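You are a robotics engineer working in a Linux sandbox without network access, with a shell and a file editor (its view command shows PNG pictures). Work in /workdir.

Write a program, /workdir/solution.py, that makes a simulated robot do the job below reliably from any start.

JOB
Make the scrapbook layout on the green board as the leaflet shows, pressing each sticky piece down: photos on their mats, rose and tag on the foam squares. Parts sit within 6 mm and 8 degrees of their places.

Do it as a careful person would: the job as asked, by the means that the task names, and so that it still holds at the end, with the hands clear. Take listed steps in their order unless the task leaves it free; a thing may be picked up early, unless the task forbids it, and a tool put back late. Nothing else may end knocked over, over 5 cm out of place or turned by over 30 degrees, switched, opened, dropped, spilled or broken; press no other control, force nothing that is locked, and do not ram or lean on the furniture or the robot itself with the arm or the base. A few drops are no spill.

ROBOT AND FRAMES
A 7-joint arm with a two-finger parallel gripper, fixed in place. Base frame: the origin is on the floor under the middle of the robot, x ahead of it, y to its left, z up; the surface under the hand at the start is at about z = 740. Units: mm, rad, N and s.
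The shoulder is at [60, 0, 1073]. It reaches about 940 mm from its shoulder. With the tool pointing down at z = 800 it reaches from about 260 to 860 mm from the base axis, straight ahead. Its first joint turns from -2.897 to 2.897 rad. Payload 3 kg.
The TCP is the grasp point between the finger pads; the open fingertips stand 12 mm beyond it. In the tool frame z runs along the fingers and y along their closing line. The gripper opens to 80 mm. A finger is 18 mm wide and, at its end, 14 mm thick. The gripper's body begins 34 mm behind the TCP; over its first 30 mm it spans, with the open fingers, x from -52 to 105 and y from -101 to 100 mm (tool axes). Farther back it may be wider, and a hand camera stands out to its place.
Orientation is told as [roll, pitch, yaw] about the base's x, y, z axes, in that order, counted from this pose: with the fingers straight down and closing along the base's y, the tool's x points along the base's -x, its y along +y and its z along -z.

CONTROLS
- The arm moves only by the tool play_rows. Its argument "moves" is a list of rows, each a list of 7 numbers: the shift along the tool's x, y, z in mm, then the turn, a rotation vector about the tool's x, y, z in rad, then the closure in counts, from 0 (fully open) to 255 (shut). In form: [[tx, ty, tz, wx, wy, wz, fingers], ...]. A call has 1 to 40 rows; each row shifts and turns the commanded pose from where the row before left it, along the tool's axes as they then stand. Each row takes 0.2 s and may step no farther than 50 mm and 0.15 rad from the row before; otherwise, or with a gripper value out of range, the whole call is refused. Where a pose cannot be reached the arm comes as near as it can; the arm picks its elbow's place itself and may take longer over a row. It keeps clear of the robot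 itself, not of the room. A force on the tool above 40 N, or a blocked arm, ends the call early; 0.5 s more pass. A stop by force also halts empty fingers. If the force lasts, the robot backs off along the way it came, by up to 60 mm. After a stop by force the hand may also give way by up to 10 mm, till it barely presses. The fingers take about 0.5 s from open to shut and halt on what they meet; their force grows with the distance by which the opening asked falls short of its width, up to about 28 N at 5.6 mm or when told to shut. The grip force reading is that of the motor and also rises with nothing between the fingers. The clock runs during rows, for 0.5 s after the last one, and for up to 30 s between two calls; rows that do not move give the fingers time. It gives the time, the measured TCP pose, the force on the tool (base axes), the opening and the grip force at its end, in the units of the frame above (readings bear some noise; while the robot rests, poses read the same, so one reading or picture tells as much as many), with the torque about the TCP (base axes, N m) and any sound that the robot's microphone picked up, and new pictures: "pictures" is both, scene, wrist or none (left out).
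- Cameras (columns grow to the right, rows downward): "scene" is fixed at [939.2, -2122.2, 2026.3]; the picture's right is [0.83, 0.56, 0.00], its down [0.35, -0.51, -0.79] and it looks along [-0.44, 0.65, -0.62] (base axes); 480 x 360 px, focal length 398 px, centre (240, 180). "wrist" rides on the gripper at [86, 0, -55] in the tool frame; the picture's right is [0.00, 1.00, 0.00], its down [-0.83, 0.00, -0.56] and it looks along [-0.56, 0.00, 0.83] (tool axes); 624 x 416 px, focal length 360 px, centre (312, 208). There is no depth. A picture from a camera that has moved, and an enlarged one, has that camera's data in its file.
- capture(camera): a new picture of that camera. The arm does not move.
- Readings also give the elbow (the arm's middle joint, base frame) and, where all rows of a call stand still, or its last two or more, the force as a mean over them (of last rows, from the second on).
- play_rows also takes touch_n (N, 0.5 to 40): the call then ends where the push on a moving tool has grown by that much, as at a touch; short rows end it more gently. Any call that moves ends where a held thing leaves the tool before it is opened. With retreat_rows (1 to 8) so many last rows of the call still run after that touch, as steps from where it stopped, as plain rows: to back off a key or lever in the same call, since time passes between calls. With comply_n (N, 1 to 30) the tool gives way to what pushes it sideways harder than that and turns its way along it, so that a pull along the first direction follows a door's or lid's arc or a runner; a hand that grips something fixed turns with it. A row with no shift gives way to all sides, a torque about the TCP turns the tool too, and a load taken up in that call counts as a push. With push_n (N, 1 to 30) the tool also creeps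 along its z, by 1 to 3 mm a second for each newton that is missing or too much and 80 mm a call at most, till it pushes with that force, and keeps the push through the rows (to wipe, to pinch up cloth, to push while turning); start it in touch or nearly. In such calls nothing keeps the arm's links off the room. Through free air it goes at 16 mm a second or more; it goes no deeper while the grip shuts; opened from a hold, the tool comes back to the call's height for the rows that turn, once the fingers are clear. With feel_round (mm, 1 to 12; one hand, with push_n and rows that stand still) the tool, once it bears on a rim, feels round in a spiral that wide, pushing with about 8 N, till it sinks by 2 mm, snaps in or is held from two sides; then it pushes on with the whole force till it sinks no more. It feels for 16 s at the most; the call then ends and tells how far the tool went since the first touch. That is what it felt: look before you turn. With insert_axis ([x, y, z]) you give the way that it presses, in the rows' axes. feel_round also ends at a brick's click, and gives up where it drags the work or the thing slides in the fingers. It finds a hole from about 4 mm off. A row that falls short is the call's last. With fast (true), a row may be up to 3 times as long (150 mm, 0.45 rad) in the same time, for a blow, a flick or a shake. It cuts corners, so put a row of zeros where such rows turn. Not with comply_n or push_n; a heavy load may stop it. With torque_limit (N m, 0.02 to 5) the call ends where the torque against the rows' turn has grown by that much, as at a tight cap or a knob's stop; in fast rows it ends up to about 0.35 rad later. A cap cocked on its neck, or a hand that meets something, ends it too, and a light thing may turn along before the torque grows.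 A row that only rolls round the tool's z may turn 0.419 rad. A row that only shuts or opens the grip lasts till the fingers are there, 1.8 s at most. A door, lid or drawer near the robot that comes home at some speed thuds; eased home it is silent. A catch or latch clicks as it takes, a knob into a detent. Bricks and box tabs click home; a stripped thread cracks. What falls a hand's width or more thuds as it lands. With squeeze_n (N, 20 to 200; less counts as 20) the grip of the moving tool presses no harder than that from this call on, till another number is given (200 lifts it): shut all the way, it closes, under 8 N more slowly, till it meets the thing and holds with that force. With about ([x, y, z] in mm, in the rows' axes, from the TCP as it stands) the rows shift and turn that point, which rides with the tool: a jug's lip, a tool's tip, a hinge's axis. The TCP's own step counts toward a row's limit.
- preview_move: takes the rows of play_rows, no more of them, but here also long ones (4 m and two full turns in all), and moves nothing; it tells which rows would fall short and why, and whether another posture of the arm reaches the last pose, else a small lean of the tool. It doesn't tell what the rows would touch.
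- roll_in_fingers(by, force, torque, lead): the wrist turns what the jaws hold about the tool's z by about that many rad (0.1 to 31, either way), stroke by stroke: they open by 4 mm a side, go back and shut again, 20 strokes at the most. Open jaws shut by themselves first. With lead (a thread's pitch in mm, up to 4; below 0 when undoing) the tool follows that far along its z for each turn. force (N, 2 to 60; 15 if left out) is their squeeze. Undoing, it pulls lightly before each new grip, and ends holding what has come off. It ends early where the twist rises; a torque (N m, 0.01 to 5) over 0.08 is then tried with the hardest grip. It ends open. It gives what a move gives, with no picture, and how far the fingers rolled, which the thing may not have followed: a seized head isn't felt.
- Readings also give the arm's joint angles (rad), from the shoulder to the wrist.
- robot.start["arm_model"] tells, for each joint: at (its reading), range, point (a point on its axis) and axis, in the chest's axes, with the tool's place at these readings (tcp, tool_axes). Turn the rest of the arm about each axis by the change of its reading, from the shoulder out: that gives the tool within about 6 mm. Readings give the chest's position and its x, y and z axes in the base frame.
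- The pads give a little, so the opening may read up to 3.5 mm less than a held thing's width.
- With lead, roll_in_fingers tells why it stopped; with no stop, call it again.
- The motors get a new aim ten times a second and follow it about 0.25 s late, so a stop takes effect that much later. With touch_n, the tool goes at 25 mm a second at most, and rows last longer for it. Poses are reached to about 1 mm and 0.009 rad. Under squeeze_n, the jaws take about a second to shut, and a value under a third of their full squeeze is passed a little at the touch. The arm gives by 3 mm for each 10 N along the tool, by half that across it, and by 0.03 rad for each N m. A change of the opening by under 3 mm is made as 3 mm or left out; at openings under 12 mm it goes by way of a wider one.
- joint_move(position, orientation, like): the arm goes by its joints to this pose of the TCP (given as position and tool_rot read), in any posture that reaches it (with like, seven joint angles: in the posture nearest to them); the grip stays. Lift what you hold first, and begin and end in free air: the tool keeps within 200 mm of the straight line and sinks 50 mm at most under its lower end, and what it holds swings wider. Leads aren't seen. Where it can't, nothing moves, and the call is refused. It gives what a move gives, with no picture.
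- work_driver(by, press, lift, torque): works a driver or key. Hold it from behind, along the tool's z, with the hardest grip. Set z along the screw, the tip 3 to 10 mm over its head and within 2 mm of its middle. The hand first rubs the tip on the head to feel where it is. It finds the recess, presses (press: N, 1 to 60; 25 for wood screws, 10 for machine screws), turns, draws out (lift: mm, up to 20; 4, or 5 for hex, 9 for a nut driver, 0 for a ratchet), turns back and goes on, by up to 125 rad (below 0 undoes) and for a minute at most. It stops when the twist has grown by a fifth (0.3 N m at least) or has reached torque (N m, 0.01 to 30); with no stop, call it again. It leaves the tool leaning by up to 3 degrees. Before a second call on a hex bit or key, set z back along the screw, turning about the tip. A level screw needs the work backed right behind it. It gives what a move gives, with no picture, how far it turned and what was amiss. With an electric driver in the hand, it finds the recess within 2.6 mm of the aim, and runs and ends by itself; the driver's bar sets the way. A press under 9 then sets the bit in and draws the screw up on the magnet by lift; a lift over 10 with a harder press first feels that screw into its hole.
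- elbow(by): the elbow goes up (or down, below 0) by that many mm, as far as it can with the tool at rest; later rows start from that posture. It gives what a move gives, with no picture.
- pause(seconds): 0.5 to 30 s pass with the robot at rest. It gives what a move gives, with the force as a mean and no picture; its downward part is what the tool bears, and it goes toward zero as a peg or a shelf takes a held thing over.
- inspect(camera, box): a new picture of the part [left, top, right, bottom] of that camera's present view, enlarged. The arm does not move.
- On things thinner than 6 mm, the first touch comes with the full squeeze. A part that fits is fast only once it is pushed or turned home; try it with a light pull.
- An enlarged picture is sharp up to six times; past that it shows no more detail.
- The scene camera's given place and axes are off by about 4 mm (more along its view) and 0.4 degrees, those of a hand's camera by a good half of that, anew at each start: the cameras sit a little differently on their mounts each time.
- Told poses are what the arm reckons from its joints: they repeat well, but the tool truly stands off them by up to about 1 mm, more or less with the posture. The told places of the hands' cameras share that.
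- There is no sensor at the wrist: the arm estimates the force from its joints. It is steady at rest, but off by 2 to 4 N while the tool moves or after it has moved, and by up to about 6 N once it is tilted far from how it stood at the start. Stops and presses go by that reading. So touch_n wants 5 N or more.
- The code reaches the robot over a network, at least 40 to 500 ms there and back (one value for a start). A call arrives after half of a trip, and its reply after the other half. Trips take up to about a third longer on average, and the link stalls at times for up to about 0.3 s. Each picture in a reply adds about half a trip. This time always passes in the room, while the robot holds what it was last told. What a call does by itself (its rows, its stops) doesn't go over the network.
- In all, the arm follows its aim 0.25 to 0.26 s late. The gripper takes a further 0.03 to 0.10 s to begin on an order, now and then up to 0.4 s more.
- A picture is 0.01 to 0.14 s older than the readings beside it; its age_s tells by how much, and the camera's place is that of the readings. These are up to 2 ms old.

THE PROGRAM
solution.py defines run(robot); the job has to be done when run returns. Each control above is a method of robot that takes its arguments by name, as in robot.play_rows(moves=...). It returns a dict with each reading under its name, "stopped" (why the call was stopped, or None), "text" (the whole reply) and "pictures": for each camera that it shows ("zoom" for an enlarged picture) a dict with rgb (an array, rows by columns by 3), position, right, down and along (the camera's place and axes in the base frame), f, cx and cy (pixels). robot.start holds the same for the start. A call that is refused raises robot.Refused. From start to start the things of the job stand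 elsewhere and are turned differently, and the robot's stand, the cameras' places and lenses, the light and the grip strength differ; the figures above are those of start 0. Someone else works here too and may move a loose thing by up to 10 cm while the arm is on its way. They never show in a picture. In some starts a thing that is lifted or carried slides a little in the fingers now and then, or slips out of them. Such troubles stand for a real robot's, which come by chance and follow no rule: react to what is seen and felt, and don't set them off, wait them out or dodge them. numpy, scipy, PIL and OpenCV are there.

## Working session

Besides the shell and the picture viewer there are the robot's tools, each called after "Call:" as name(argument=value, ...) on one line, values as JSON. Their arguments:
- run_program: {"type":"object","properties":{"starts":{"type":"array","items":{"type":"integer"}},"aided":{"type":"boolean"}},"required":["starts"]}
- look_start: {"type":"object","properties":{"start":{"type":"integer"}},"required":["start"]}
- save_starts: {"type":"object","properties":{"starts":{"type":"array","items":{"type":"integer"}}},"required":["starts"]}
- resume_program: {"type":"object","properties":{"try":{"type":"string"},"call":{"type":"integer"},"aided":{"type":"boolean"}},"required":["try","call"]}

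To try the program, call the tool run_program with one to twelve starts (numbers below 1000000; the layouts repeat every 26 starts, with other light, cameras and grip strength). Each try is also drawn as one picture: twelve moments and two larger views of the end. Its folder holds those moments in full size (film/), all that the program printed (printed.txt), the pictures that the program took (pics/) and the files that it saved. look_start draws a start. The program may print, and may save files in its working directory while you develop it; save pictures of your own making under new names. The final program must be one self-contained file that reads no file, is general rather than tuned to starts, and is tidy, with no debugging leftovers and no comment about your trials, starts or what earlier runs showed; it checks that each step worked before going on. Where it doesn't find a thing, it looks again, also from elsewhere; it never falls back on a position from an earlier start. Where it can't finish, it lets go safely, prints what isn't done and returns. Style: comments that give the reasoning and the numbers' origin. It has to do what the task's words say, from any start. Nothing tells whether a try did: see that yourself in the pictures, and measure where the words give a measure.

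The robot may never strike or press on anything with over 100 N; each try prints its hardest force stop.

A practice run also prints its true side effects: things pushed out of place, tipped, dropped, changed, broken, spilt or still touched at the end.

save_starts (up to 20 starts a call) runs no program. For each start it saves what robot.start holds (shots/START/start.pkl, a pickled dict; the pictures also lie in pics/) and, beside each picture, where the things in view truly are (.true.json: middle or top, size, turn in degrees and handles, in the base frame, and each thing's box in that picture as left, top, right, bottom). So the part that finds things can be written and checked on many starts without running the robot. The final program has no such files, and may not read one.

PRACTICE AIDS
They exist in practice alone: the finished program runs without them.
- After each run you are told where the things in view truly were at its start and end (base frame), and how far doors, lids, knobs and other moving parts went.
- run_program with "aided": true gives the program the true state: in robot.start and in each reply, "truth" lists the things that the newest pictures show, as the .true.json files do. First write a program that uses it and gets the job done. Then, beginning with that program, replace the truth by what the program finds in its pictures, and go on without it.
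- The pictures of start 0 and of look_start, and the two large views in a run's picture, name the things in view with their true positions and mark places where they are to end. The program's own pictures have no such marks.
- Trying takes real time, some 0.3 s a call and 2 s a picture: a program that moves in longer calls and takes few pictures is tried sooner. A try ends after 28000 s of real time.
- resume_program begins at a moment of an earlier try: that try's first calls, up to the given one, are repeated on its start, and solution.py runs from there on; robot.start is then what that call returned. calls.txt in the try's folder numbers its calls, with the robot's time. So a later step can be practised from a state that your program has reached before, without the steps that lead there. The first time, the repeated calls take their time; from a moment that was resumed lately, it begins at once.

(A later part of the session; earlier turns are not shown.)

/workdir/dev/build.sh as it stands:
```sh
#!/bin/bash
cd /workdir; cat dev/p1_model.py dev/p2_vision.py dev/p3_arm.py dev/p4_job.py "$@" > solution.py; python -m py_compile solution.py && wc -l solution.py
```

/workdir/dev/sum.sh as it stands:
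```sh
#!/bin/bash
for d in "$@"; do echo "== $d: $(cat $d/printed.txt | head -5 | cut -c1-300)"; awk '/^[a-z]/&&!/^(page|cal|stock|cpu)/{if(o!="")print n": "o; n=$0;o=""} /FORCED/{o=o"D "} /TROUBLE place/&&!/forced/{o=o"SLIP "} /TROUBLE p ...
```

Call:
run_program(starts=[2301,2305,2309,2313,2317,2321], aided=true)

```text
start 2301: the program ran to its end; ended at 765 s after 449 calls; force stops 0; side effects: none; picture: runs/051_start2301/film.png
truly, at the start (base frame, mm): grey photo mat middle [620.0, 480.0, 754.0], turned -90.0 degrees; azalea photo middle [620.0, 375.0, 754.0], turned -90.0 degrees; red photo mat middle [515.0, 475.0, 754.0], turned -90.0 degrees; lake photo middle [420.0, 475.0, 754.0], turned -90.0 degrees; large foam square middle [515.0, 365.0, 755.0], turned -90.0 degrees; chipboard rose middle [425.0, 370.0, 754.0], turned -90.0 degrees; journaling tag middle [440.0, -175.0, 754.0], turned -90.0 degrees; leaf sprig middle [510.0, -90.0, 754.0], turned -90.0 degrees; letter p tile middle [645.0, -185.0, 754.0], turned -90.0 degrees; letter a tile middle [645.0, -50.0, 754.0], turned -90.0 degrees; letter k tile middle [645.0, -118.0, 754.0], turned -90.0 degrees; facing page middle [530.0, 150.0, 747.0], turned -90.0 degrees; green project board middle [530.0, 150.0, 746.0], turned -90.0 degrees; scrapbook layout leaflet middle [835.0, 256.0, 873.0], turned -86.0 degrees
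truly, at the end (base frame, mm): grey photo mat middle [485.0, 146.0, 748.0], turned -90.0 degrees; azalea photo middle [484.0, 145.0, 750.0], turned -90.0 degrees; red photo mat middle [448.0, 56.0, 748.0], turned -90.0 degrees; lake photo middle [449.0, 56.0, 750.0], turned -90.0 degrees; chipboard rose middle [515.0, 201.0, 753.0], turned -92.0 degrees; journaling tag middle [504.0, 56.0, 753.0], turned -89.0 degrees; leaf sprig middle [445.0, 213.0, 748.0], turned -92.0 degrees; letter p tile middle [575.0, 154.0, 749.0], turned -92.0 degrees; letter a tile middle [573.0, 112.0, 749.0], turned -89.0 degrees; letter r tile middle [572.0, 69.0, 749.0], turned -90.0 degrees; letter k tile middle [573.0, 26.0, 749.0], turned -90.0 degrees; facing page middle [530.0, 150.0, 747.0], turned -90.0 degrees; green project board middle [530.0, 150.0, 746.0], turned -90.0 degrees; scrapbook layout leaflet middle [835.0, 256.0, 873.0], turned -86.0 degrees
Setback with the grey mat: stopped in row 16: the held thing left the tool; the commanded pose is now the measured one.
Setback with the lake photo: f.
Setback with the leaf sprig: f.
Setback with the letter P: stopped in row 3: the held thing left the tool; the commanded pose is now the measured one.
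Setback with the tag: f.
Setback with the rose: f.
All pieces are pressed down on their places.

start 2305: the program ran to its end; ended at 617 s after 419 calls; force stops 0; side effects: none; picture: runs/051_start2305/film.png
truly, at the start (base frame, mm): grey photo mat middle [240.0, 778.0, 754.0], turned -45.0 degrees; azalea photo middle [315.0, 704.0, 754.0], turned -45.0 degrees; red photo mat middle [170.0, 700.0, 754.0], turned -45.0 degrees; lake photo middle [103.0, 633.0, 754.0], turned -45.0 degrees; large foam square middle [247.0, 622.0, 755.0], turned -45.0 degrees; large foam square middle [481.0, 247.0, 755.0], turned -45.0 degrees; chipboard rose middle [180.0, 562.0, 754.0], turned -45.0 degrees; journaling tag middle [576.0, 187.0, 754.0], turned -45.0 degrees; leaf sprig middle [566.0, 297.0, 754.0], turned -45.0 degrees; letter p tile middle [728.0, 325.0, 754.0], turned -45.0 degrees; letter a tile middle [633.0, 421.0, 754.0], turned -45.0 degrees; letter r tile middle [665.0, 262.0, 754.0], turned -45.0 degrees; letter k tile middle [681.0, 373.0, 754.0], turned -45.0 degrees; facing page middle [410.0, 481.0, 747.0], turned -45.0 degrees; green project board middle [410.0, 481.0, 746.0], turned -45.0 degrees
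truly, at the end (base frame, mm): grey photo mat middle [383.0, 445.0, 748.0], turned -45.0 degrees; azalea photo middle [383.0, 446.0, 750.0], turned -44.0 degrees; red photo mat middle [420.0, 357.0, 748.0], turned -45.0 degrees; lake photo middle [420.0, 357.0, 750.0], turned -45.0 degrees; chipboard rose middle [365.0, 506.0, 753.0], turned -45.0 degrees; journaling tag middle [459.0, 397.0, 753.0], turned -45.0 degrees; leaf sprig middle [307.0, 465.0, 749.0], turned -46.0 degrees; letter p tile middle [439.0, 514.0, 749.0], turned -45.0 degrees; letter a tile middle [469.0, 484.0, 749.0], turned -46.0 degrees; letter r tile middle [499.0, 454.0, 749.0], turned -45.0 degrees; letter k tile middle [530.0, 423.0, 749.0], turned -45.0 degrees; facing page middle [411.0, 482.0, 747.0], turned -45.0 degrees; green project board middle [410.0, 481.0, 746.0], turned -45.0 degrees; scrapbook layout leaflet middle [674.0, 662.0, 873.0], turned -47.0 degrees
Setback with the lake photo: f.
Setback with the leaf sprig: f.
Setback with the tag: stopped in row 15: the held thing left the tool; the commanded pose is now the measured one.
Setback with the rose: f.
All pieces are pressed down on their places.

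start 2309: the program ran to its end; ended at 848 s after 535 calls; force stops 0; side effects: none; picture: runs/051_start2309/film.png
truly, at the start (base frame, mm): grey photo mat middle [570.0, 480.0, 754.0], turned -90.0 degrees; azalea photo middle [570.0, 375.0, 754.0], turned -90.0 degrees; red photo mat middle [465.0, 475.0, 754.0], turned -90.0 degrees; journaling tag middle [390.0, -175.0, 754.0], turned -90.0 degrees; leaf sprig middle [460.0, -90.0, 754.0], turned -90.0 degrees; letter p tile middle [595.0, -185.0, 754.0], turned -90.0 degrees; letter a tile middle [595.0, -50.0, 754.0], turned -90.0 degrees; letter r tile middle [505.0, -185.0, 754.0], turned -90.0 degrees; letter k tile middle [595.0, -118.0, 754.0], turned -90.0 degrees; facing page middle [480.0, 150.0, 747.0], turned -90.0 degrees; green project board middle [480.0, 150.0, 746.0], turned -90.0 degrees
truly, at the end (base frame, mm): grey photo mat middle [434.0, 147.0, 748.0], turned -91.0 degrees; azalea photo middle [433.0, 147.0, 750.0], turned -90.0 degrees; red photo mat middle [396.0, 60.0, 748.0], turned -92.0 degrees; lake photo middle [396.0, 59.0, 750.0], turned -91.0 degrees; chipboard rose middle [464.0, 202.0, 753.0], turned -92.0 degrees; journaling tag middle [454.0, 59.0, 753.0], turned -90.0 degrees; leaf sprig middle [394.0, 215.0, 749.0], turned -91.0 degrees; letter p tile middle [522.0, 155.0, 749.0], turned -92.0 degrees; letter a tile middle [522.0, 111.0, 749.0], turned -91.0 degrees; letter r tile middle [522.0, 70.0, 749.0], turned -91.0 degrees; letter k tile middle [521.0, 27.0, 749.0], turned -91.0 degrees; facing page middle [480.0, 152.0, 747.0], turned -91.0 degrees; green project board middle [480.0, 150.0, 746.0], turned -90.0 degrees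; scrapbook layout leaflet middle [787.0, 274.0, 873.0], turned -83.0 degrees
Setback with the lake photo: f.
Setback with the leaf sprig: f.
Setback with the leaf sprig: the fingers did not keep hold of it.
Setback with the leaf sprig: the fingers did not keep hold of it.
Setback with the tag: f.
Setback with the rose: f.
All pieces are pressed down on their places.

start 2313: the program ran to its end; ended at 630 s after 396 calls; force stops 0; side effects: none; picture: runs/051_start2313/film.png
truly, at the start (base frame, mm): grey photo mat middle [170.0, 707.0, 754.0], turned -45.0 degrees; azalea photo middle [244.0, 633.0, 754.0], turned -45.0 degrees; red photo mat middle [99.0, 629.0, 754.0], turned -45.0 degrees; lake photo middle [32.0, 562.0, 754.0], turned -45.0 degrees; large foam square middle [177.0, 552.0, 755.0], turned -45.0 degrees; large foam square middle [410.0, 177.0, 755.0], turned -45.0 degrees; journaling tag middle [506.0, 117.0, 754.0], turned -45.0 degrees; leaf sprig middle [495.0, 226.0, 754.0], turned -45.0 degrees; letter p tile middle [658.0, 255.0, 754.0], turned -45.0 degrees; letter a tile middle [562.0, 350.0, 754.0], turned -45.0 degrees; letter k tile middle [610.0, 302.0, 754.0], turned -45.0 degrees; facing page middle [339.0, 410.0, 747.0], turned -45.0 degrees; green project board middle [339.0, 410.0, 746.0], turned -45.0 degrees; scrapbook layout leaflet middle [571.0, 639.0, 873.0], turned -46.0 degrees
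truly, at the end (base frame, mm): grey photo mat middle [312.0, 377.0, 748.0], turned -46.0 degrees; azalea photo middle [312.0, 376.0, 750.0], turned -44.0 degrees; red photo mat middle [348.0, 286.0, 748.0], turned -45.0 degrees; lake photo middle [348.0, 286.0, 750.0], turned -45.0 degrees; chipboard rose middle [295.0, 435.0, 753.0], turned -45.0 degrees; journaling tag middle [388.0, 326.0, 753.0], turned -45.0 degrees; leaf sprig middle [236.0, 394.0, 748.0], turned -46.0 degrees; letter p tile middle [368.0, 445.0, 749.0], turned -45.0 degrees; letter a tile middle [399.0, 415.0, 749.0], turned -45.0 degrees; letter r tile middle [428.0, 383.0, 749.0], turned -45.0 degrees; letter k tile middle [459.0, 352.0, 749.0], turned -45.0 degrees; facing page middle [340.0, 411.0, 747.0], turned -45.0 degrees; green project board middle [340.0, 410.0, 746.0], turned -45.0 degrees; scrapbook layout leaflet middle [571.0, 639.0, 873.0], turned -46.0 degrees
Setback with the lake photo: f.
Setback with the leaf sprig: f.
Setback with the tag: f.
Setback with the rose: f.
All pieces are pressed down on their places.

start 2317: the program ran to its end; ended at 690 s after 400 calls; force stops 0; side effects: none; picture: runs/051_start2317/film.png
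truly, at the start (base frame, mm): grey photo mat middle [570.0, 480.0, 754.0], turned -90.0 degrees; red photo mat middle [465.0, 475.0, 754.0], turned -90.0 degrees; journaling tag middle [390.0, -175.0, 754.0], turned -90.0 degrees; leaf sprig middle [460.0, -90.0, 754.0], turned -90.0 degrees; letter p tile middle [595.0, -185.0, 754.0], turned -90.0 degrees; letter a tile middle [595.0, -50.0, 754.0], turned -90.0 degrees; letter r tile middle [505.0, -185.0, 754.0], turned -90.0 degrees; letter k tile middle [595.0, -118.0, 754.0], turned -90.0 degrees; facing page middle [480.0, 150.0, 747.0], turned -90.0 degrees; green project board middle [480.0, 150.0, 746.0], turned -90.0 degrees
truly, at the end (base frame, mm): grey photo mat middle [437.0, 146.0, 748.0], turned -91.0 degrees; azalea photo middle [436.0, 147.0, 750.0], turned -90.0 degrees; red photo mat middle [399.0, 56.0, 748.0], turned -90.0 degrees; lake photo middle [398.0, 56.0, 750.0], turned -91.0 degrees; chipboard rose middle [466.0, 201.0, 753.0], turned -90.0 degrees; journaling tag middle [455.0, 58.0, 753.0], turned -89.0 degrees; leaf sprig middle [396.0, 214.0, 748.0], turned -90.0 degrees; letter p tile middle [525.0, 155.0, 749.0], turned -90.0 degrees; letter a tile middle [525.0, 112.0, 749.0], turned -90.0 degrees; letter r tile middle [524.0, 69.0, 749.0], turned -90.0 degrees; letter k tile middle [523.0, 26.0, 749.0], turned -91.0 degrees; facing page middle [482.0, 151.0, 747.0], turned -90.0 degrees; green project board middle [480.0, 150.0, 746.0], turned -90.0 degrees; scrapbook layout leaflet middle [803.0, 238.0, 873.0], turned -85.0 degrees
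Setback with the lake photo: f.
Setback with the leaf sprig: stopped in row 4: the held thing left the tool; the commanded pose is now the measured one.
Setback with the tag: f.
Setback with the rose: f.
All pieces are pressed down on their places.

start 2321: the program ran to its end; ended at 708 s after 469 calls; force stops 0; side effects: none; picture: runs/051_start2321/film.png
truly, at the start (base frame, mm): grey photo mat middle [276.0, 742.0, 754.0], turned -45.0 degrees; red photo mat middle [205.0, 665.0, 754.0], turned -45.0 degrees; lake photo middle [138.0, 598.0, 754.0], turned -45.0 degrees; large foam square middle [283.0, 587.0, 755.0], turned -45.0 degrees; large foam square middle [516.0, 212.0, 755.0], turned -45.0 degrees; chipboard rose middle [216.0, 527.0, 754.0], turned -45.0 degrees
truly, at the end (base frame, mm): grey photo mat middle [417.0, 413.0, 748.0], turned -46.0 degrees; azalea photo middle [416.0, 412.0, 750.0], turned -45.0 degrees; red photo mat middle [454.0, 324.0, 748.0], turned -45.0 degrees; lake photo middle [455.0, 324.0, 750.0], turned -45.0 degrees; chipboard rose middle [398.0, 471.0, 753.0], turned -45.0 degrees; journaling tag middle [494.0, 362.0, 753.0], turned -45.0 degrees; leaf sprig middle [341.0, 431.0, 748.0], turned -46.0 degrees; letter p tile middle [473.0, 480.0, 749.0], turned -45.0 degrees; letter a tile middle [503.0, 450.0, 749.0], turned -45.0 degrees; letter r tile middle [533.0, 420.0, 749.0], turned -45.0 degrees; letter k tile middle [564.0, 390.0, 749.0], turned -45.0 degrees; facing page middle [445.0, 448.0, 747.0], turned -45.0 degrees; green project board middle [446.0, 446.0, 746.0], turned -45.0 degrees; scrapbook layout leaflet middle [721.0, 635.0, 873.0], turned -29.0 degrees
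Setback with the lake photo: f.
Setback with the leaf sprig: f.
Setback with the tag: stopped in row 10: the held thing left the tool; the commanded pose is now the measured one.
Setback with the rose: f.
Setback with the rose: the fingers did not keep hold of it.
All pieces are pressed down on their places.
```

```bash
cd /workdir; dev/sum.sh runs/051_* | grep -v '^Setback' | sed 's/^== \(runs[^:]*\):.*/\1/' | cut -c1-520; echo; for s in 2309 2321; do echo "== $s"; grep -E '^[a-z]|PUSH|  pick|TROUBLE|see (leaf|rose).* True|ALONG' runs/051_start$s/log.txt | awk '/^(leaf sprig|rose)/{f=1;print;next} /^[a-z]/{f=0} f' | cut -c1-125 | sed 's/ True q.* s [0-9.]* / /' | head -34; done
```

```text
runs/051_start2301
grey mat: SLIP h |lake photo: D h t |leaf sprig: D h t AF |letter P: SLIP h |tag: D h t AF |rose: D h PUSH h t AF |PAGE before [-1.9 1.7 1.5 0.5]|END red ma 0.0/0, grey m 1.0/0, lake p 1.0/0, azalea 1.0/0, leaf s 1.4/-2, P 3.0/-2, A 1.4/1, R 1.0/0, K 1.4/0, tag 0.0/1, rose 1.4/-2|PAGE [-0.3 0.1 1.5 0.0] t 759.8
runs/051_start2305
OK
lake photo: D h PUSH h t |leaf sprig: D h PUSH h |tag: h PUSH h |rose: D h t AF |PAGE before [-0.3 1.6 1.5 0.2]|END red ma 0.8/0, grey m 1.7/0, lake p 0.8/0, azalea 0.7/1, leaf s 0.7/-1, P 1.2/0, A 0.7/-1, R 0.4/0, K 1.0/0, tag 0.2/0, rose 0.7/0|PAGE [-0.3 1.5 1.5 0.2] t 612.9
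runs/051_start2309
lake photo: D h PUSH h PUSH h t |leaf sprig: D h PUSH h t x(thedidnotkeep) h - t x(thedidnotkeep) h - t |tag: D h PUSH h t AF |rose: D h t AF |PAGE before [0.6 0.0 1.5 -1.3]|END red ma 0.7/-1, grey m 1.2/0, lake p 0.6/0, azalea 2.1/1, leaf s 1.2/0, P 0.3/-1, A 1.4/0, R 1.6/0, K 1.4/0, tag 1.7/1, rose 0.9/-1|PAGE [-2.0 0.2 1.5 -0.8] t 843.7
runs/051_start2313
OK
lake photo: D h PUSH h t |leaf sprig: D h |tag: D h PUSH h t |rose: D h t AF |PAGE before [-0.1 1.5 1.5 0.2]|END red ma 0.7/0, grey m 1.4/-1, lake p 0.7/0, azalea 0.5/1, leaf s 0.7/-1, P 1.9/0, A 2.6/0, R 0.4/0, K 1.0/0, tag 0.2/0, rose 1.7/0|PAGE [-0.3 1.9 1.5 0.1] t 625.6
runs/051_start2317
OK
lake photo: D h t |leaf sprig: h t |tag: D h PUSH h |rose: D h PUSH h t AF |PAGE before [-0.9 1.5 1.5 -0.1]|END red ma 1.4/0, grey m 0.0/-1, lake p 2.2/-1, azalea 1.4/0, leaf s 1.0/0, P 1.0/0, A 1.0/0, R 0.0/0, K 1.0/-1, tag 1.4/1, rose 0.0/0|PAGE [-1.0 1.4 1.5 0.0] t 685.6
runs/051_start2321
lake photo: D h PUSH h t |leaf sprig: D h t AF |tag: h - t |rose: D h PUSH h t x(thedidnotkeep) h PUSH h t AF - h |PAGE before [-1.7 1.3 1.5 0.2]|END red ma 0.7/0, grey m 0.5/-1, lake p 1.6/0, azalea 1.0/0, leaf s 0.7/-1, P 1.2/0, A 0.7/0, R 0.4/0, K 1.1/0, tag 1.5/0, rose 1.1/0|PAGE [-1.5 1.9 1.5 0.2] t 704.4

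== 2309
leaf sprig
  see leaf sprig [239.1 -19.6 9.0 0.5] err [-1.2 0.2 0.3] yaw 0.5 tilt 0/0 v [46]
  pick (0, 0) bite 4.0+0.0 w 43.7 open 55.7 tight False lean 0.00 [] t 258.9
  see leaf sprig [-3.7 -54.7 7.5 -5.8] err [-0.0 0.1 0.8] yaw 1.2 tilt 0/0 v [50, 51]
  PUSH [31.8 -58.3 18.2 -5.8] [-24.9 2.5 0.0]
  see leaf sprig [-28.8 -52.5 6.3 -5.8] err [-0.0 -0.7 0.6] yaw 0.1 tilt 7/7 v [55, 56]
  pick (1, 9) bite 1.5+0.0 w 68.3 open 80.0 tight True lean 0.13 [] t 314.2
  TROUBLE pick the fingers did not keep hold of it gap 0.0 dz 18.5
  see leaf sprig [8.0 -57.8 7.5 -86.9] err [-0.3 0.0 0.8] yaw 0.1 tilt 0/0 v [65, 66]
  pick (1, 9) bite 3.8+0.2 w 68.3 open 80.0 tight True lean 0.00 ['red mat'] t 359.9
  TROUBLE pick the fingers did not keep hold of it gap 52.1 dz 9.6
  see leaf sprig [23.4 -118.0 5.5 -168.6] err [0.1 -0.1 0.8] yaw 0.4 tilt 4/3 v [75, 76]
  pick (2, -14) bite 2.6+0.5 w 44.5 open 51.5 tight True lean 0.00 [] t 398.7
  see leaf sprig [-62.2 -85.6 3.5 0.4] err [0.4 0.2 0.8] yaw 2.4 tilt 0/0 v [80]
rose
  see rose [-219.6 -105.8 9.0 0.1] err [0.1 -1.0 0.3] yaw 0.1 tilt 0/0 v [144]
  pick (1, 0) bite 4.0+0.0 w 56.4 open 68.4 tight False lean 0.00 [] t 735.9
  see rose [9.2 -41.7 7.5 6.2] err [-0.1 -0.9 0.8] yaw 0.2 tilt 0/0 v [148, 149]
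  pick (0, -4) bite 3.7+0.0 w 67.3 open 79.3 tight True lean 0.00 ['grey mat'] t 763.4
    ALONG False [('grey mat', 'err [0.1 -0.7 0.8] yaw 0.4 tilt 0/0')] v 151
  see rose [-49.8 -15.7 8.5 -2.5] err [-0.1 0.1 0.8] yaw -0.5 tilt 0/0 v [155]
== 2321
leaf sprig
  see leaf sprig [239.0 -19.8 9.0 0.5] err [-0.6 -0.2 0.0] yaw 0.5 tilt 0/0 v [41]
  pick (0, 0) bite 4.0+0.0 w 43.7 open 55.7 tight False lean 0.00 [] t 215.2
  see leaf sprig [90.7 -86.8 7.5 3.0] err [-0.4 -0.8 0.5] yaw 1.0 tilt 0/0 v [45, 46]
  pick (1, 0) bite 3.7+0.0 w 68.3 open 80.0 tight True lean 0.00 ['red mat'] t 239.0
    ALONG False [('red mat', 'err [0.7 0.0 0.5] yaw 1.0 tilt 0/0')] v 48
  see leaf sprig [-64.0 -85.2 3.5 -0.6] err [-0.2 0.0 0.5] yaw 0.4 tilt 0/0 v [52]
rose
  see rose [-220.0 -105.2 9.0 0.3] err [0.1 -0.9 0.0] yaw 0.3 tilt 0/0 v [108]
  pick (1, 0) bite 4.0+0.0 w 56.4 open 68.4 tight False lean 0.00 [] t 506.6
  see rose [5.7 -38.0 7.5 0.9] err [-0.5 -0.1 0.5] yaw -0.1 tilt 0/0 v [112, 113]
  PUSH [-40.9 -50.7 18.2 -179.1] [25.0 0.4 0.0]
  see rose [29.1 -35.1 7.3 9.6] err [-0.5 -0.8 0.3] yaw 0.6 tilt 4/4 v [117, 118]
  pick (1, 0) bite 1.7+0.0 w 56.4 open 68.4 tight True lean 0.08 ['azalea photo'] t 572.8
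  TROUBLE pick the fingers did not keep hold of it gap 40.3 dz 11.4
  see rose [29.7 -38.8 7.3 16.9] err [-0.6 -0.9 0.3] yaw -1.1 tilt 4/4 v [122, 123]
  PUSH [17.7 -80.5 19.3 -90.0] [-0.0 25.0 0.0]
  see rose [34.0 -14.8 6.5 11.8] err [-0.6 0.4 -0.5] yaw -0.2 tilt 5/5 v [127, 128]
  pick (3, 0) bite 1.7+0.2 w 56.4 open 68.4 tight True lean 0.00 ['grey mat', 'letter A'] t 628.8
    ALONG False [('grey mat', 'err [-1.9 0.1 0.5] yaw 0.9 tilt 0/0'), ('letter A', 'err [-0.0 0.2 0.0] yaw -0.5 tilt 0/0')] v
  see rose [-52.0 -15.6 8.5 0.3] err [-0.3 -0.4 0.5] yaw 0.3 tilt 0/0 v [138, 139]
```

```bash
cd /workdir && dev/build.sh && cp solution.py dev/clean_052.py && diff dev/clean_046.py solution.py; awk 'length>105 {print FNR": "length}' solution.py; grep -n -i -E 'open\(|pickle|truth|debug|trial|earlier' solution.py; python -c "print(3016%26)"
```

```text
1384 solution.py
575a576
> FIRM_BITE = 2.2  # past a thin piece's underside; with less, they may drag a piece that lies below
625a627,636
>     def move_board(self, motion):
>         """Someone has moved the board, and with it the rails and the pieces that wait on them."""
>         self.board = motion @ self.board
>         self.rails = [(rail, motion @ pose) for rail, pose in self.rails]
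>         for piece in self.pieces:
>             if piece.home is not None:
>                 piece.home = motion @ piece.home
>                 if piece.stuck is None and not piece.astray:
>                     piece.pose = motion @ piece.pose
> 
752a764
>             bite = depth - back
757c769
<             cost = (release[0] - 2 * min(depth - back, 3) + 10 * (depth - back < LEAST_BITE)
---
>             cost = (release[0] - 2 * min(bite, 3) + 10 * (bite < LEAST_BITE)
763,764c775,776
<                                   bite=depth - back, width=width, opening=width + 2 * room,
<                                   tight=spare < 1.0)
---
>                                   bite=bite, width=width, opening=width + 2 * room, tight=spare < 1.0,
>                                   sound=bite >= (FIRM_BITE if near else LEAST_BITE))
795,797c807,809
<     def push_clear(self, piece, arm):
<         """A piece that lies hard by others leaves no room for a finger. Gives the shortest push
<         that makes room, else the longest that there is, else None."""
---
>     def push_clear(self, piece, arm, stranded):
>         """A piece that lies on others, or hard by them, offers no sound grip. Gives the shortest push
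>         that makes room for one. If there is none, a `stranded` piece gets the longest there is."""
808c820
<                     if after.plan_grasp(pushed, arm).bite >= LEAST_BITE:
---
>                     if after.plan_grasp(pushed, arm).sound:
810c822
<         return longest
---
>         return longest if stranded else None
915c927,928
<         """Follow the page, which lies loose and creeps a little; tells whether it was seen."""
---
>         """Follow the page, which lies loose and creeps a little; tells whether it was seen. Its
>         stripes and scallops repeat, so a jump is believed only with a fifth of it in view."""
919c932
<             if match.edge > 0.55:
---
>             if match.edge > 0.55 and (match.seen > 0.2 or apart(match.pose, self.scene.page) < 5):
923a937,941
>     def sees_page(self):
>         """Go and look at the page's middle; tells whether the page is still about there."""
>         page = self.scene.page
>         return self.track_page(self.look(page[:3, 3], yaw_of(page) + np.pi / 2, WIDE))
> 
925c943
<         """The page is not where it was: find it anew, and look closely to be exact."""
---
>         """Find the page anew, look closely to be exact, and see whether the board has gone with it."""
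929c947,952
<         self.track_page(self.look(scene.page[:3, 3], yaw_of(scene.page) + np.pi / 2, WIDE))
---
>         self.sees_page()
>         views = self.survey()
>         stayed, moved = (fit(BOARD, pose, views, 3, 0.01)
>                          for pose in (scene.board, raised(scene.page, -PAGE.thick)))
>         if moved.quality > stayed.quality + 0.05:
>             scene.move_board(moved.pose @ inv(scene.board))
1032c1055,1058
<         """Find a piece that may lie anyhow; each guess is checked from close by."""
---
>         """Find a piece that may lie anyhow; each guess is checked from close by. Whatever moved it
>         may have moved the page as well, so that is looked at first."""
>         if not self.sees_page():
>             self.refind_page()
1159,1162c1185
<             piece.astray = True
<             self.let_go()
<             self.refind_page()
<             return
---
>             raise Trouble('the page is not where it was')
1186,1187c1209,1211
<         # The force reading is off by up to 5 N; the height is true to 0.6 mm.
<         if force < 4 or not -1.5 < high < 0.85:
---
>         # The force reading is off by up to 5 N and the height by up to 1 mm. A stray piece
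>         # underneath would add 2 mm, a missing foam square take away 5.
>         if force < 4 or not -3 < high < 1:
1238,1239c1262
<             self.refind_page()
<             self.locate(piece)
---
>             self.hunt(piece)
1250,1251c1273,1274
<             if not push and grasp.bite < LEAST_BITE:
<                 push = scene.push_clear(piece, self.arm)
---
>             if not push and not grasp.sound:
>                 push = scene.push_clear(piece, self.arm, stranded=grasp.bite < LEAST_BITE)
1268a1292
>                 print(f'Setback with the {piece.name}: {fault}.')
1288a1313,1314
>         if apart(scene.page, scene.board) > 10:  # more than creep: is the board still where it was?
>             self.refind_page()
1291c1317
<             if not self.track_page(self.look(scene.page[:3, 3], yaw_of(home) + np.pi / 2, WIDE)):
---
>             if not self.sees_page():
0
```

Call:
run_program(starts=[3028,3029,3030,3031,3032,3033,3034,3035,3036,3037,3038,3039], aided=false)

```text
start 3028: the program ran to its end; ended at 530 s after 283 calls; force stops 0; side effects: none; picture: runs/052_start3028/film.png
truly, at the start (base frame, mm): grey photo mat middle [570.0, 430.0, 754.0], turned -90.0 degrees; azalea photo middle [570.0, 325.0, 754.0], turned -90.0 degrees; red photo mat middle [465.0, 425.0, 754.0], turned -90.0 degrees; lake photo middle [370.0, 425.0, 754.0], turned -90.0 degrees; large foam square middle [465.0, 315.0, 755.0], turned -90.0 degrees; chipboard rose middle [375.0, 320.0, 754.0], turned -90.0 degrees; journaling tag middle [390.0, -225.0, 754.0], turned -90.0 degrees; leaf sprig middle [460.0, -140.0, 754.0], turned -90.0 degrees; letter p tile middle [595.0, -235.0, 754.0], turned -90.0 degrees; letter a tile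 middle [595.0, -100.0, 754.0], turned -90.0 degrees; letter r tile middle [505.0, -235.0, 754.0], turned -90.0 degrees; letter k tile middle [595.0, -168.0, 754.0], turned -90.0 degrees; facing page middle [480.0, 100.0, 747.0], turned -90.0 degrees; green project board middle [480.0, 100.0, 746.0], turned -90.0 degrees
truly, at the end (base frame, mm): grey photo mat middle [436.0, 95.0, 748.0], turned -90.0 degrees; azalea photo middle [436.0, 95.0, 750.0], turned -90.0 degrees; red photo mat middle [399.0, 6.0, 748.0], turned -90.0 degrees; lake photo middle [399.0, 5.0, 750.0], turned -89.0 degrees; chipboard rose middle [465.0, 149.0, 753.0], turned -90.0 degrees; journaling tag middle [454.0, 6.0, 753.0], turned -89.0 degrees; leaf sprig middle [395.0, 162.0, 748.0], turned -91.0 degrees; letter p tile middle [524.0, 103.0, 749.0], turned -91.0 degrees; letter a tile middle [525.0, 62.0, 749.0], turned -90.0 degrees; letter r tile middle [524.0, 19.0, 749.0], turned -90.0 degrees; letter k tile middle [524.0, -25.0, 749.0], turned -90.0 degrees; facing page middle [481.0, 100.0, 747.0], turned -90.0 degrees; green project board middle [480.0, 100.0, 746.0], turned -90.0 degrees; scrapbook layout leaflet middle [773.0, 211.0, 873.0], turned -95.0 degrees
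All pieces are pressed down on their places.

start 3029: the program ran to its end; ended at 437 s after 294 calls; force stops 0; side effects: none; picture: runs/052_start3029/film.png
truly, at the start (base frame, mm): grey photo mat middle [620.0, 480.0, 754.0], turned -90.0 degrees; azalea photo middle [620.0, 375.0, 754.0], turned -90.0 degrees; red photo mat middle [515.0, 475.0, 754.0], turned -90.0 degrees; lake photo middle [420.0, 475.0, 754.0], turned -90.0 degrees; large foam square middle [515.0, 365.0, 755.0], turned -90.0 degrees; chipboard rose middle [425.0, 370.0, 754.0], turned -90.0 degrees; journaling tag middle [440.0, -175.0, 754.0], turned -90.0 degrees; facing page middle [530.0, 150.0, 747.0], turned -90.0 degrees; green project board middle [530.0, 150.0, 746.0], turned -90.0 degrees; scrapbook layout leaflet middle [835.0, 256.0, 873.0], turned -86.0 degrees
truly, at the end (base frame, mm): grey photo mat middle [487.0, 145.0, 748.0], turned -90.0 degrees; azalea photo middle [487.0, 146.0, 750.0], turned -90.0 degrees; red photo mat middle [450.0, 56.0, 748.0], turned -90.0 degrees; lake photo middle [450.0, 56.0, 750.0], turned -89.0 degrees; chipboard rose middle [515.0, 201.0, 754.0], turned -90.0 degrees; journaling tag middle [505.0, 57.0, 753.0], turned -90.0 degrees; leaf sprig middle [446.0, 212.0, 748.0], turned -90.0 degrees; letter p tile middle [574.0, 154.0, 749.0], turned -90.0 degrees; letter a tile middle [574.0, 112.0, 749.0], turned -91.0 degrees; letter r tile middle [573.0, 69.0, 749.0], turned -89.0 degrees; letter k tile middle [575.0, 25.0, 749.0], turned -90.0 degrees; facing page middle [531.0, 150.0, 747.0], turned -90.0 degrees; green project board middle [530.0, 150.0, 746.0], turned -90.0 degrees; scrapbook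 layout leaflet middle [835.0, 256.0, 873.0], turned -86.0 degrees
All pieces are pressed down on their places.

start 3030: the program ran to its end; ended at 526 s after 290 calls; force stops 0; side effects: none; picture: runs/052_start3030/film.png
truly, at the start (base frame, mm): red photo mat middle [64.0, 665.0, 754.0], turned -45.0 degrees; large foam square middle [375.0, 212.0, 755.0], turned -45.0 degrees; journaling tag middle [470.0, 152.0, 754.0], turned -45.0 degrees; leaf sprig middle [460.0, 262.0, 754.0], turned -45.0 degrees; letter p tile middle [622.0, 290.0, 754.0], turned -45.0 degrees; letter a tile middle [527.0, 385.0, 754.0], turned -45.0 degrees; letter r tile middle [559.0, 226.0, 754.0], turned -45.0 degrees; letter k tile middle [575.0, 337.0, 754.0], turned -45.0 degrees; facing page middle [304.0, 445.0, 747.0], turned -45.0 degrees; green project board middle [304.0, 445.0, 746.0], turned -45.0 degrees; scrapbook layout leaflet middle [568.0, 661.0, 873.0], turned -32.0 degrees
truly, at the end (base frame, mm): grey photo mat middle [277.0, 412.0, 748.0], turned -45.0 degrees; azalea photo middle [276.0, 412.0, 750.0], turned -44.0 degrees; red photo mat middle [313.0, 322.0, 748.0], turned -45.0 degrees; lake photo middle [313.0, 322.0, 750.0], turned -45.0 degrees; chipboard rose middle [258.0, 471.0, 753.0], turned -45.0 degrees; journaling tag middle [354.0, 362.0, 753.0], turned -45.0 degrees; leaf sprig middle [201.0, 430.0, 748.0], turned -46.0 degrees; letter p tile middle [333.0, 482.0, 749.0], turned -46.0 degrees; letter a tile middle [363.0, 450.0, 749.0], turned -45.0 degrees; letter r tile middle [393.0, 419.0, 749.0], turned -45.0 degrees; letter k tile middle [424.0, 390.0, 749.0], turned -45.0 degrees; facing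 page middle [305.0, 447.0, 747.0], turned -45.0 degrees; green project board middle [304.0, 446.0, 746.0], turned -45.0 degrees; scrapbook layout leaflet middle [568.0, 661.0, 873.0], turned -32.0 degrees
Setback with the red mat: stopped in row 10: the held thing left the tool; the commanded pose is now the measured one.
All pieces are pressed down on their places.

start 3031: the program ran to its end; ended at 458 s after 282 calls; force stops 0; side effects: none; picture: runs/052_start3031/film.png
truly, at the start (base frame, mm): grey photo mat middle [134.0, 742.0, 754.0], turned -45.0 degrees; azalea photo middle [209.0, 668.0, 754.0], turned -45.0 degrees; red photo mat middle [64.0, 665.0, 754.0], turned -45.0 degrees; lake photo middle [-4.0, 598.0, 754.0], turned -45.0 degrees; large foam square middle [141.0, 587.0, 755.0], turned -45.0 degrees; large foam square middle [375.0, 212.0, 755.0], turned -45.0 degrees; chipboard rose middle [74.0, 527.0, 754.0], turned -45.0 degrees; journaling tag middle [470.0, 152.0, 754.0], turned -45.0 degrees; leaf sprig middle [460.0, 262.0, 754.0], turned -45.0 degrees; letter p tile middle [622.0, 290.0, 754.0], turned -45.0 degrees; letter a tile middle [527.0, 385.0, 754.0], turned -45.0 degrees; letter k tile middle [575.0, 337.0, 754.0], turned -45.0 degrees; facing page middle [304.0, 445.0, 747.0], turned -45.0 degrees; green project board middle [304.0, 445.0, 746.0], turned -45.0 degrees
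truly, at the end (base frame, mm): grey photo mat middle [276.0, 412.0, 748.0], turned -46.0 degrees; azalea photo middle [276.0, 411.0, 750.0], turned -45.0 degrees; red photo mat middle [313.0, 321.0, 748.0], turned -45.0 degrees; lake photo middle [313.0, 321.0, 750.0], turned -45.0 degrees; chipboard rose middle [259.0, 470.0, 753.0], turned -45.0 degrees; journaling tag middle [354.0, 361.0, 753.0], turned -45.0 degrees; leaf sprig middle [200.0, 430.0, 748.0], turned -45.0 degrees; letter p tile middle [332.0, 479.0, 749.0], turned -45.0 degrees; letter a tile middle [362.0, 449.0, 749.0], turned -45.0 degrees; letter r tile middle [392.0, 418.0, 749.0], turned -45.0 degrees; letter k tile middle [424.0, 388.0, 749.0], turned -45.0 degrees; facing page middle [305.0, 446.0, 747.0], turned -45.0 degrees; green project board middle [304.0, 446.0, 746.0], turned -45.0 degrees; scrapbook layout leaflet middle [453.0, 711.0, 873.0], turned -48.0 degrees
All pieces are pressed down on their places.

start 3032: the program ran to its end; ended at 442 s after 295 calls; force stops 0; side effects: none; picture: runs/052_start3032/film.png
truly, at the start (base frame, mm): grey photo mat middle [240.0, 778.0, 754.0], turned -45.0 degrees; azalea photo middle [315.0, 704.0, 754.0], turned -45.0 degrees; red photo mat middle [170.0, 700.0, 754.0], turned -45.0 degrees; lake photo middle [103.0, 633.0, 754.0], turned -45.0 degrees; large foam square middle [247.0, 622.0, 755.0], turned -45.0 degrees; chipboard rose middle [180.0, 562.0, 754.0], turned -45.0 degrees; journaling tag middle [576.0, 187.0, 754.0], turned -45.0 degrees; leaf sprig middle [566.0, 297.0, 754.0], turned -45.0 degrees; letter a tile middle [633.0, 421.0, 754.0], turned -45.0 degrees; facing page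 middle [410.0, 481.0, 747.0], turned -45.0 degrees; green project board middle [410.0, 481.0, 746.0], turned -45.0 degrees
truly, at the end (base frame, mm): grey photo mat middle [382.0, 444.0, 748.0], turned -46.0 degrees; azalea photo middle [382.0, 445.0, 750.0], turned -45.0 degrees; red photo mat middle [419.0, 357.0, 748.0], turned -45.0 degrees; lake photo middle [419.0, 356.0, 750.0], turned -45.0 degrees; chipboard rose middle [365.0, 504.0, 753.0], turned -45.0 degrees; journaling tag middle [457.0, 395.0, 753.0], turned -44.0 degrees; leaf sprig middle [306.0, 464.0, 748.0], turned -45.0 degrees; letter p tile middle [437.0, 513.0, 749.0], turned -45.0 degrees; letter a tile middle [468.0, 483.0, 749.0], turned -45.0 degrees; letter r tile middle [497.0, 452.0, 749.0], turned -44.0 degrees; letter k tile middle [529.0, 422.0, 749.0], turned -46.0 degrees; facing page middle [410.0, 481.0, 747.0], turned -45.0 degrees; green project board middle [410.0, 481.0, 746.0], turned -45.0 degrees; scrapbook layout leaflet middle [663.0, 669.0, 873.0], turned -47.0 degrees
All pieces are pressed down on their places.

start 3033: the program ran to its end; ended at 444 s after 275 calls; force stops 0; side effects: none; picture: runs/052_start3033/film.png
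truly, at the start (base frame, mm): grey photo mat middle [240.0, 778.0, 754.0], turned -45.0 degrees; azalea photo middle [315.0, 704.0, 754.0], turned -45.0 degrees; red photo mat middle [170.0, 700.0, 754.0], turned -45.0 degrees; lake photo middle [103.0, 633.0, 754.0], turned -45.0 degrees; large foam square middle [247.0, 622.0, 755.0], turned -45.0 degrees; large foam square middle [481.0, 247.0, 755.0], turned -45.0 degrees; chipboard rose middle [180.0, 562.0, 754.0], turned -45.0 degrees; journaling tag middle [576.0, 187.0, 754.0], turned -45.0 degrees; leaf sprig middle [566.0, 297.0, 754.0], turned -45.0 degrees; letter p tile middle [728.0, 325.0, 754.0], turned -45.0 degrees; letter a tile middle [633.0, 421.0, 754.0], turned -45.0 degrees; letter r tile middle [665.0, 262.0, 754.0], turned -45.0 degrees; letter k tile middle [681.0, 373.0, 754.0], turned -45.0 degrees; facing page middle [410.0, 481.0, 747.0], turned -45.0 degrees; green project board middle [410.0, 481.0, 746.0], turned -45.0 degrees
truly, at the end (base frame, mm): grey photo mat middle [383.0, 446.0, 748.0], turned -45.0 degrees; azalea photo middle [382.0, 447.0, 750.0], turned -45.0 degrees; red photo mat middle [419.0, 358.0, 748.0], turned -45.0 degrees; lake photo middle [419.0, 357.0, 750.0], turned -45.0 degrees; chipboard rose middle [365.0, 506.0, 753.0], turned -45.0 degrees; journaling tag middle [458.0, 397.0, 753.0], turned -45.0 degrees; leaf sprig middle [306.0, 465.0, 748.0], turned -46.0 degrees; letter p tile middle [438.0, 515.0, 749.0], turned -45.0 degrees; letter a tile middle [468.0, 485.0, 749.0], turned -45.0 degrees; letter r tile middle [498.0, 454.0, 749.0], turned -45.0 degrees; letter k tile middle [530.0, 424.0, 749.0], turned -45.0 degrees; facing page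 middle [411.0, 482.0, 747.0], turned -45.0 degrees; green project board middle [410.0, 481.0, 746.0], turned -45.0 degrees; scrapbook layout leaflet middle [674.0, 662.0, 873.0], turned -47.0 degrees
All pieces are pressed down on their places.

start 3034: the program ran to its end; ended at 550 s after 338 calls; force stops 0; side effects: none; picture: runs/052_start3034/film.png
truly, at the start (base frame, mm): grey photo mat middle [240.0, 778.0, 754.0], turned -45.0 degrees; azalea photo middle [315.0, 704.0, 754.0], turned -45.0 degrees; red photo mat middle [170.0, 700.0, 754.0], turned -45.0 degrees; lake photo middle [103.0, 633.0, 754.0], turned -45.0 degrees; large foam square middle [481.0, 247.0, 755.0], turned -45.0 degrees; journaling tag middle [576.0, 187.0, 754.0], turned -45.0 degrees; leaf sprig middle [566.0, 297.0, 754.0], turned -45.0 degrees; letter p tile middle [728.0, 325.0, 754.0], turned -45.0 degrees; letter a tile middle [633.0, 421.0, 754.0], turned -45.0 degrees; letter r tile middle [665.0, 262.0, 754.0], turned -45.0 degrees; letter k tile middle [681.0, 373.0, 754.0], turned -45.0 degrees; facing page middle [410.0, 481.0, 747.0], turned -45.0 degrees; green project board middle [410.0, 481.0, 746.0], turned -45.0 degrees
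truly, at the end (base frame, mm): grey photo mat middle [382.0, 446.0, 748.0], turned -44.0 degrees; azalea photo middle [382.0, 446.0, 750.0], turned -45.0 degrees; red photo mat middle [421.0, 356.0, 748.0], turned -45.0 degrees; lake photo middle [421.0, 356.0, 750.0], turned -45.0 degrees; chipboard rose middle [364.0, 506.0, 753.0], turned -44.0 degrees; journaling tag middle [458.0, 398.0, 753.0], turned -45.0 degrees; leaf sprig middle [307.0, 464.0, 749.0], turned -45.0 degrees; letter p tile middle [438.0, 514.0, 749.0], turned -46.0 degrees; letter a tile middle [469.0, 485.0, 749.0], turned -47.0 degrees; letter r tile middle [499.0, 453.0, 749.0], turned -45.0 degrees; letter k tile middle [530.0, 424.0, 749.0], turned -46.0 degrees; facing page middle [411.0, 482.0, 747.0], turned -45.0 degrees; green project board middle [410.0, 481.0, 746.0], turned -45.0 degrees; scrapbook layout leaflet middle [624.0, 706.0, 873.0], turned -37.0 degrees
Setback with the lake photo: stopped in row 17: the held thing left the tool; the commanded pose is now the measured one.
Setback with the left foam square: stopped in row 6: the held thing left the tool; the commanded pose is now the measured one.
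All pieces are pressed down on their places.

start 3035: the program ran to its end; ended at 420 s after 290 calls; force stops 0; side effects: none; picture: runs/052_start3035/film.png
truly, at the start (base frame, mm): grey photo mat middle [670.0, 530.0, 754.0], turned -90.0 degrees; azalea photo middle [670.0, 425.0, 754.0], turned -90.0 degrees; red photo mat middle [565.0, 525.0, 754.0], turned -90.0 degrees; lake photo middle [470.0, 525.0, 754.0], turned -90.0 degrees; large foam square middle [465.0, -15.0, 755.0], turned -90.0 degrees; chipboard rose middle [475.0, 420.0, 754.0], turned -90.0 degrees; journaling tag middle [490.0, -125.0, 754.0], turned -90.0 degrees; leaf sprig middle [560.0, -40.0, 754.0], turned -90.0 degrees; letter p tile middle [695.0, -135.0, 754.0], turned -90.0 degrees; letter a tile middle [695.0, 0.0, 754.0], turned -90.0 degrees; letter r tile middle [605.0, -135.0, 754.0], turned -90.0 degrees; letter k tile middle [695.0, -68.0, 754.0], turned -90.0 degrees
truly, at the end (base frame, mm): grey photo mat middle [536.0, 194.0, 748.0], turned -90.0 degrees; azalea photo middle [535.0, 195.0, 750.0], turned -90.0 degrees; red photo mat middle [498.0, 106.0, 748.0], turned -91.0 degrees; lake photo middle [498.0, 106.0, 750.0], turned -90.0 degrees; chipboard rose middle [564.0, 250.0, 753.0], turned -90.0 degrees; journaling tag middle [553.0, 105.0, 753.0], turned -91.0 degrees; leaf sprig middle [494.0, 261.0, 748.0], turned -91.0 degrees; letter p tile middle [623.0, 204.0, 749.0], turned -90.0 degrees; letter a tile middle [623.0, 161.0, 749.0], turned -90.0 degrees; letter r tile middle [623.0, 118.0, 749.0], turned -89.0 degrees; letter k tile middle [624.0, 75.0, 749.0], turned -90.0 degrees; facing page middle [580.0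, 199.0, 747.0], turned -90.0 degrees; green project board middle [580.0, 200.0, 746.0], turned -90.0 degrees; scrapbook layout leaflet middle [913.0, 261.0, 873.0], turned -79.0 degrees
All pieces are pressed down on their places.

start 3036: the program ran to its end; ended at 405 s after 287 calls; force stops 0; side effects: none; picture: runs/052_start3036/film.png
truly, at the start (base frame, mm): grey photo mat middle [134.0, 813.0, 754.0], turned -45.0 degrees; azalea photo middle [209.0, 739.0, 754.0], turned -45.0 degrees; red photo mat middle [64.0, 735.0, 754.0], turned -45.0 degrees; lake photo middle [-4.0, 668.0, 754.0], turned -45.0 degrees; large foam square middle [141.0, 658.0, 755.0], turned -45.0 degrees; large foam square middle [375.0, 283.0, 755.0], turned -45.0 degrees; chipboard rose middle [74.0, 598.0, 754.0], turned -45.0 degrees; journaling tag middle [470.0, 223.0, 754.0], turned -45.0 degrees; leaf sprig middle [460.0, 332.0, 754.0], turned -45.0 degrees; letter a tile middle [527.0, 456.0, 754.0], turned -45.0 degrees; letter r tile middle [559.0, 297.0, 754.0], turned -45.0 degrees; letter k tile middle [575.0, 408.0, 754.0], turned -45.0 degrees
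truly, at the end (base frame, mm): grey photo mat middle [276.0, 481.0, 748.0], turned -45.0 degrees; azalea photo middle [276.0, 481.0, 750.0], turned -44.0 degrees; red photo mat middle [314.0, 393.0, 748.0], turned -44.0 degrees; lake photo middle [314.0, 392.0, 750.0], turned -45.0 degrees; chipboard rose middle [259.0, 540.0, 753.0], turned -45.0 degrees; journaling tag middle [353.0, 431.0, 753.0], turned -45.0 degrees; leaf sprig middle [199.0, 499.0, 748.0], turned -46.0 degrees; letter p tile middle [332.0, 549.0, 749.0], turned -46.0 degrees; letter a tile middle [362.0, 518.0, 749.0], turned -45.0 degrees; letter r tile middle [391.0, 488.0, 749.0], turned -44.0 degrees; letter k tile middle [423.0, 458.0, 749.0], turned -46.0 degrees; facing page middle [304.0, 516.0, 747.0], turned -45.0 degrees; green project board middle [304.0, 516.0, 746.0], turned -45.0 degrees; scrapbook layout leaflet middle [523.0, 752.0, 873.0], turned -34.0 degrees; steel type bed middle [431.0, 643.0, 568.0], turned -45.0 degrees
All pieces are pressed down on their places.

start 3037: the program ran to its end; ended at 420 s after 288 calls; force stops 0; side effects: none; picture: runs/052_start3037/film.png
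truly, at the start (base frame, mm): grey photo mat middle [570.0, 480.0, 754.0], turned -90.0 degrees; azalea photo middle [570.0, 375.0, 754.0], turned -90.0 degrees; red photo mat middle [465.0, 475.0, 754.0], turned -90.0 degrees; lake photo middle [370.0, 475.0, 754.0], turned -90.0 degrees; large foam square middle [465.0, 365.0, 755.0], turned -90.0 degrees; chipboard rose middle [375.0, 370.0, 754.0], turned -90.0 degrees; journaling tag middle [390.0, -175.0, 754.0], turned -90.0 degrees; leaf sprig middle [460.0, -90.0, 754.0], turned -90.0 degrees; facing page middle [480.0, 150.0, 747.0], turned -90.0 degrees; green project board middle [480.0, 150.0, 746.0], turned -90.0 degrees; scrapbook layout leaflet middle [787.0, 273.0, 873.0], turned -83.0 degrees
truly, at the end (base frame, mm): grey photo mat middle [436.0, 145.0, 748.0], turned -89.0 degrees; azalea photo middle [435.0, 145.0, 750.0], turned -90.0 degrees; red photo mat middle [399.0, 55.0, 748.0], turned -90.0 degrees; lake photo middle [400.0, 57.0, 750.0], turned -89.0 degrees; chipboard rose middle [465.0, 200.0, 753.0], turned -91.0 degrees; journaling tag middle [455.0, 57.0, 753.0], turned -90.0 degrees; leaf sprig middle [395.0, 213.0, 748.0], turned -91.0 degrees; letter p tile middle [523.0, 155.0, 749.0], turned -90.0 degrees; letter a tile middle [522.0, 111.0, 749.0], turned -90.0 degrees; letter r tile middle [523.0, 69.0, 749.0], turned -90.0 degrees; letter k tile middle [523.0, 25.0, 749.0], turned -90.0 degrees; facing page middle [481.0, 150.0, 747.0], turned -90.0 degrees; green project board middle [480.0, 150.0, 746.0], turned -90.0 degrees; scrapbook layout leaflet middle [787.0, 273.0, 873.0], turned -83.0 degrees
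All pieces are pressed down on their places.

start 3038: the program ran to its end; ended at 510 s after 286 calls; force stops 0; side effects: none; picture: runs/052_start3038/film.png
truly, at the start (base frame, mm): grey photo mat middle [205.0, 672.0, 754.0], turned -45.0 degrees; azalea photo middle [279.0, 598.0, 754.0], turned -45.0 degrees; red photo mat middle [134.0, 594.0, 754.0], turned -45.0 degrees; lake photo middle [67.0, 527.0, 754.0], turned -45.0 degrees; large foam square middle [445.0, 141.0, 755.0], turned -45.0 degrees; chipboard rose middle [145.0, 456.0, 754.0], turned -45.0 degrees; journaling tag middle [541.0, 81.0, 754.0], turned -45.0 degrees; leaf sprig middle [530.0, 191.0, 754.0], turned -45.0 degrees; letter p tile middle [693.0, 219.0, 754.0], turned -45.0 degrees; letter a tile middle [598.0, 315.0, 754.0], turned -45.0 degrees; letter r tile middle [629.0, 156.0, 754.0], turned -45.0 degrees; letter k tile middle [646.0, 267.0, 754.0], turned -45.0 degrees; facing page middle [375.0, 375.0, 747.0], turned -45.0 degrees; green project board middle [375.0, 375.0, 746.0], turned -45.0 degrees; scrapbook layout leaflet middle [622.0, 559.0, 873.0], turned -39.0 degrees
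truly, at the end (base frame, mm): grey photo mat middle [346.0, 341.0, 748.0], turned -45.0 degrees; azalea photo middle [345.0, 341.0, 750.0], turned -45.0 degrees; red photo mat middle [382.0, 251.0, 748.0], turned -45.0 degrees; lake photo middle [382.0, 250.0, 750.0], turned -45.0 degrees; chipboard rose middle [329.0, 399.0, 753.0], turned -45.0 degrees; journaling tag middle [422.0, 290.0, 753.0], turned -45.0 degrees; leaf sprig middle [270.0, 359.0, 748.0], turned -46.0 degrees; letter p tile middle [401.0, 408.0, 749.0], turned -44.0 degrees; letter a tile middle [432.0, 377.0, 749.0], turned -45.0 degrees; letter r tile middle [461.0, 348.0, 749.0], turned -45.0 degrees; letter k tile middle [492.0, 317.0, 749.0], turned -45.0 degrees; facing page middle [374.0, 376.0, 747.0], turned -45.0 degrees; green project board middle [375.0, 375.0, 746.0], turned -45.0 degrees; scrapbook layout leaflet middle [622.0, 559.0, 873.0], turned -39.0 degrees
Setback with the right foam square: stopped in row 8: the held thing left the tool; the commanded pose is now the measured one.
All pieces are pressed down on their places.

start 3039: the program ran to its end; ended at 425 s after 277 calls; force stops 0; side effects: none; picture: runs/052_start3039/film.png
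truly, at the start (base frame, mm): grey photo mat middle [170.0, 778.0, 754.0], turned -45.0 degrees; azalea photo middle [244.0, 704.0, 754.0], turned -45.0 degrees; red photo mat middle [99.0, 700.0, 754.0], turned -45.0 degrees; lake photo middle [32.0, 633.0, 754.0], turned -45.0 degrees; large foam square middle [177.0, 622.0, 755.0], turned -45.0 degrees; large foam square middle [410.0, 247.0, 755.0], turned -45.0 degrees; chipboard rose middle [110.0, 562.0, 754.0], turned -45.0 degrees; journaling tag middle [506.0, 187.0, 754.0], turned -45.0 degrees; leaf sprig middle [495.0, 297.0, 754.0], turned -45.0 degrees; letter p tile middle [658.0, 325.0, 754.0], turned -45.0 degrees; letter a tile middle [562.0, 421.0, 754.0], turned -45.0 degrees; letter r tile middle [594.0, 262.0, 754.0], turned -45.0 degrees; letter k tile middle [610.0, 373.0, 754.0], turned -45.0 degrees; facing page middle [339.0, 481.0, 747.0], turned -45.0 degrees; green project board middle [339.0, 481.0, 746.0], turned -45.0 degrees
truly, at the end (base frame, mm): grey photo mat middle [313.0, 447.0, 748.0], turned -45.0 degrees; azalea photo middle [313.0, 447.0, 750.0], turned -44.0 degrees; red photo mat middle [349.0, 358.0, 748.0], turned -44.0 degrees; lake photo middle [349.0, 358.0, 750.0], turned -45.0 degrees; chipboard rose middle [295.0, 505.0, 753.0], turned -44.0 degrees; journaling tag middle [390.0, 398.0, 753.0], turned -46.0 degrees; leaf sprig middle [236.0, 465.0, 748.0], turned -45.0 degrees; letter p tile middle [368.0, 515.0, 749.0], turned -44.0 degrees; letter a tile middle [398.0, 485.0, 749.0], turned -46.0 degrees; letter r tile middle [428.0, 455.0, 749.0], turned -45.0 degrees; letter k tile middle [459.0, 425.0, 749.0], turned -44.0 degrees; facing page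 middle [340.0, 482.0, 747.0], turned -45.0 degrees; green project board middle [339.0, 481.0, 746.0], turned -45.0 degrees; scrapbook layout leaflet middle [554.0, 703.0, 873.0], turned -38.0 degrees
All pieces are pressed down on their places.
```

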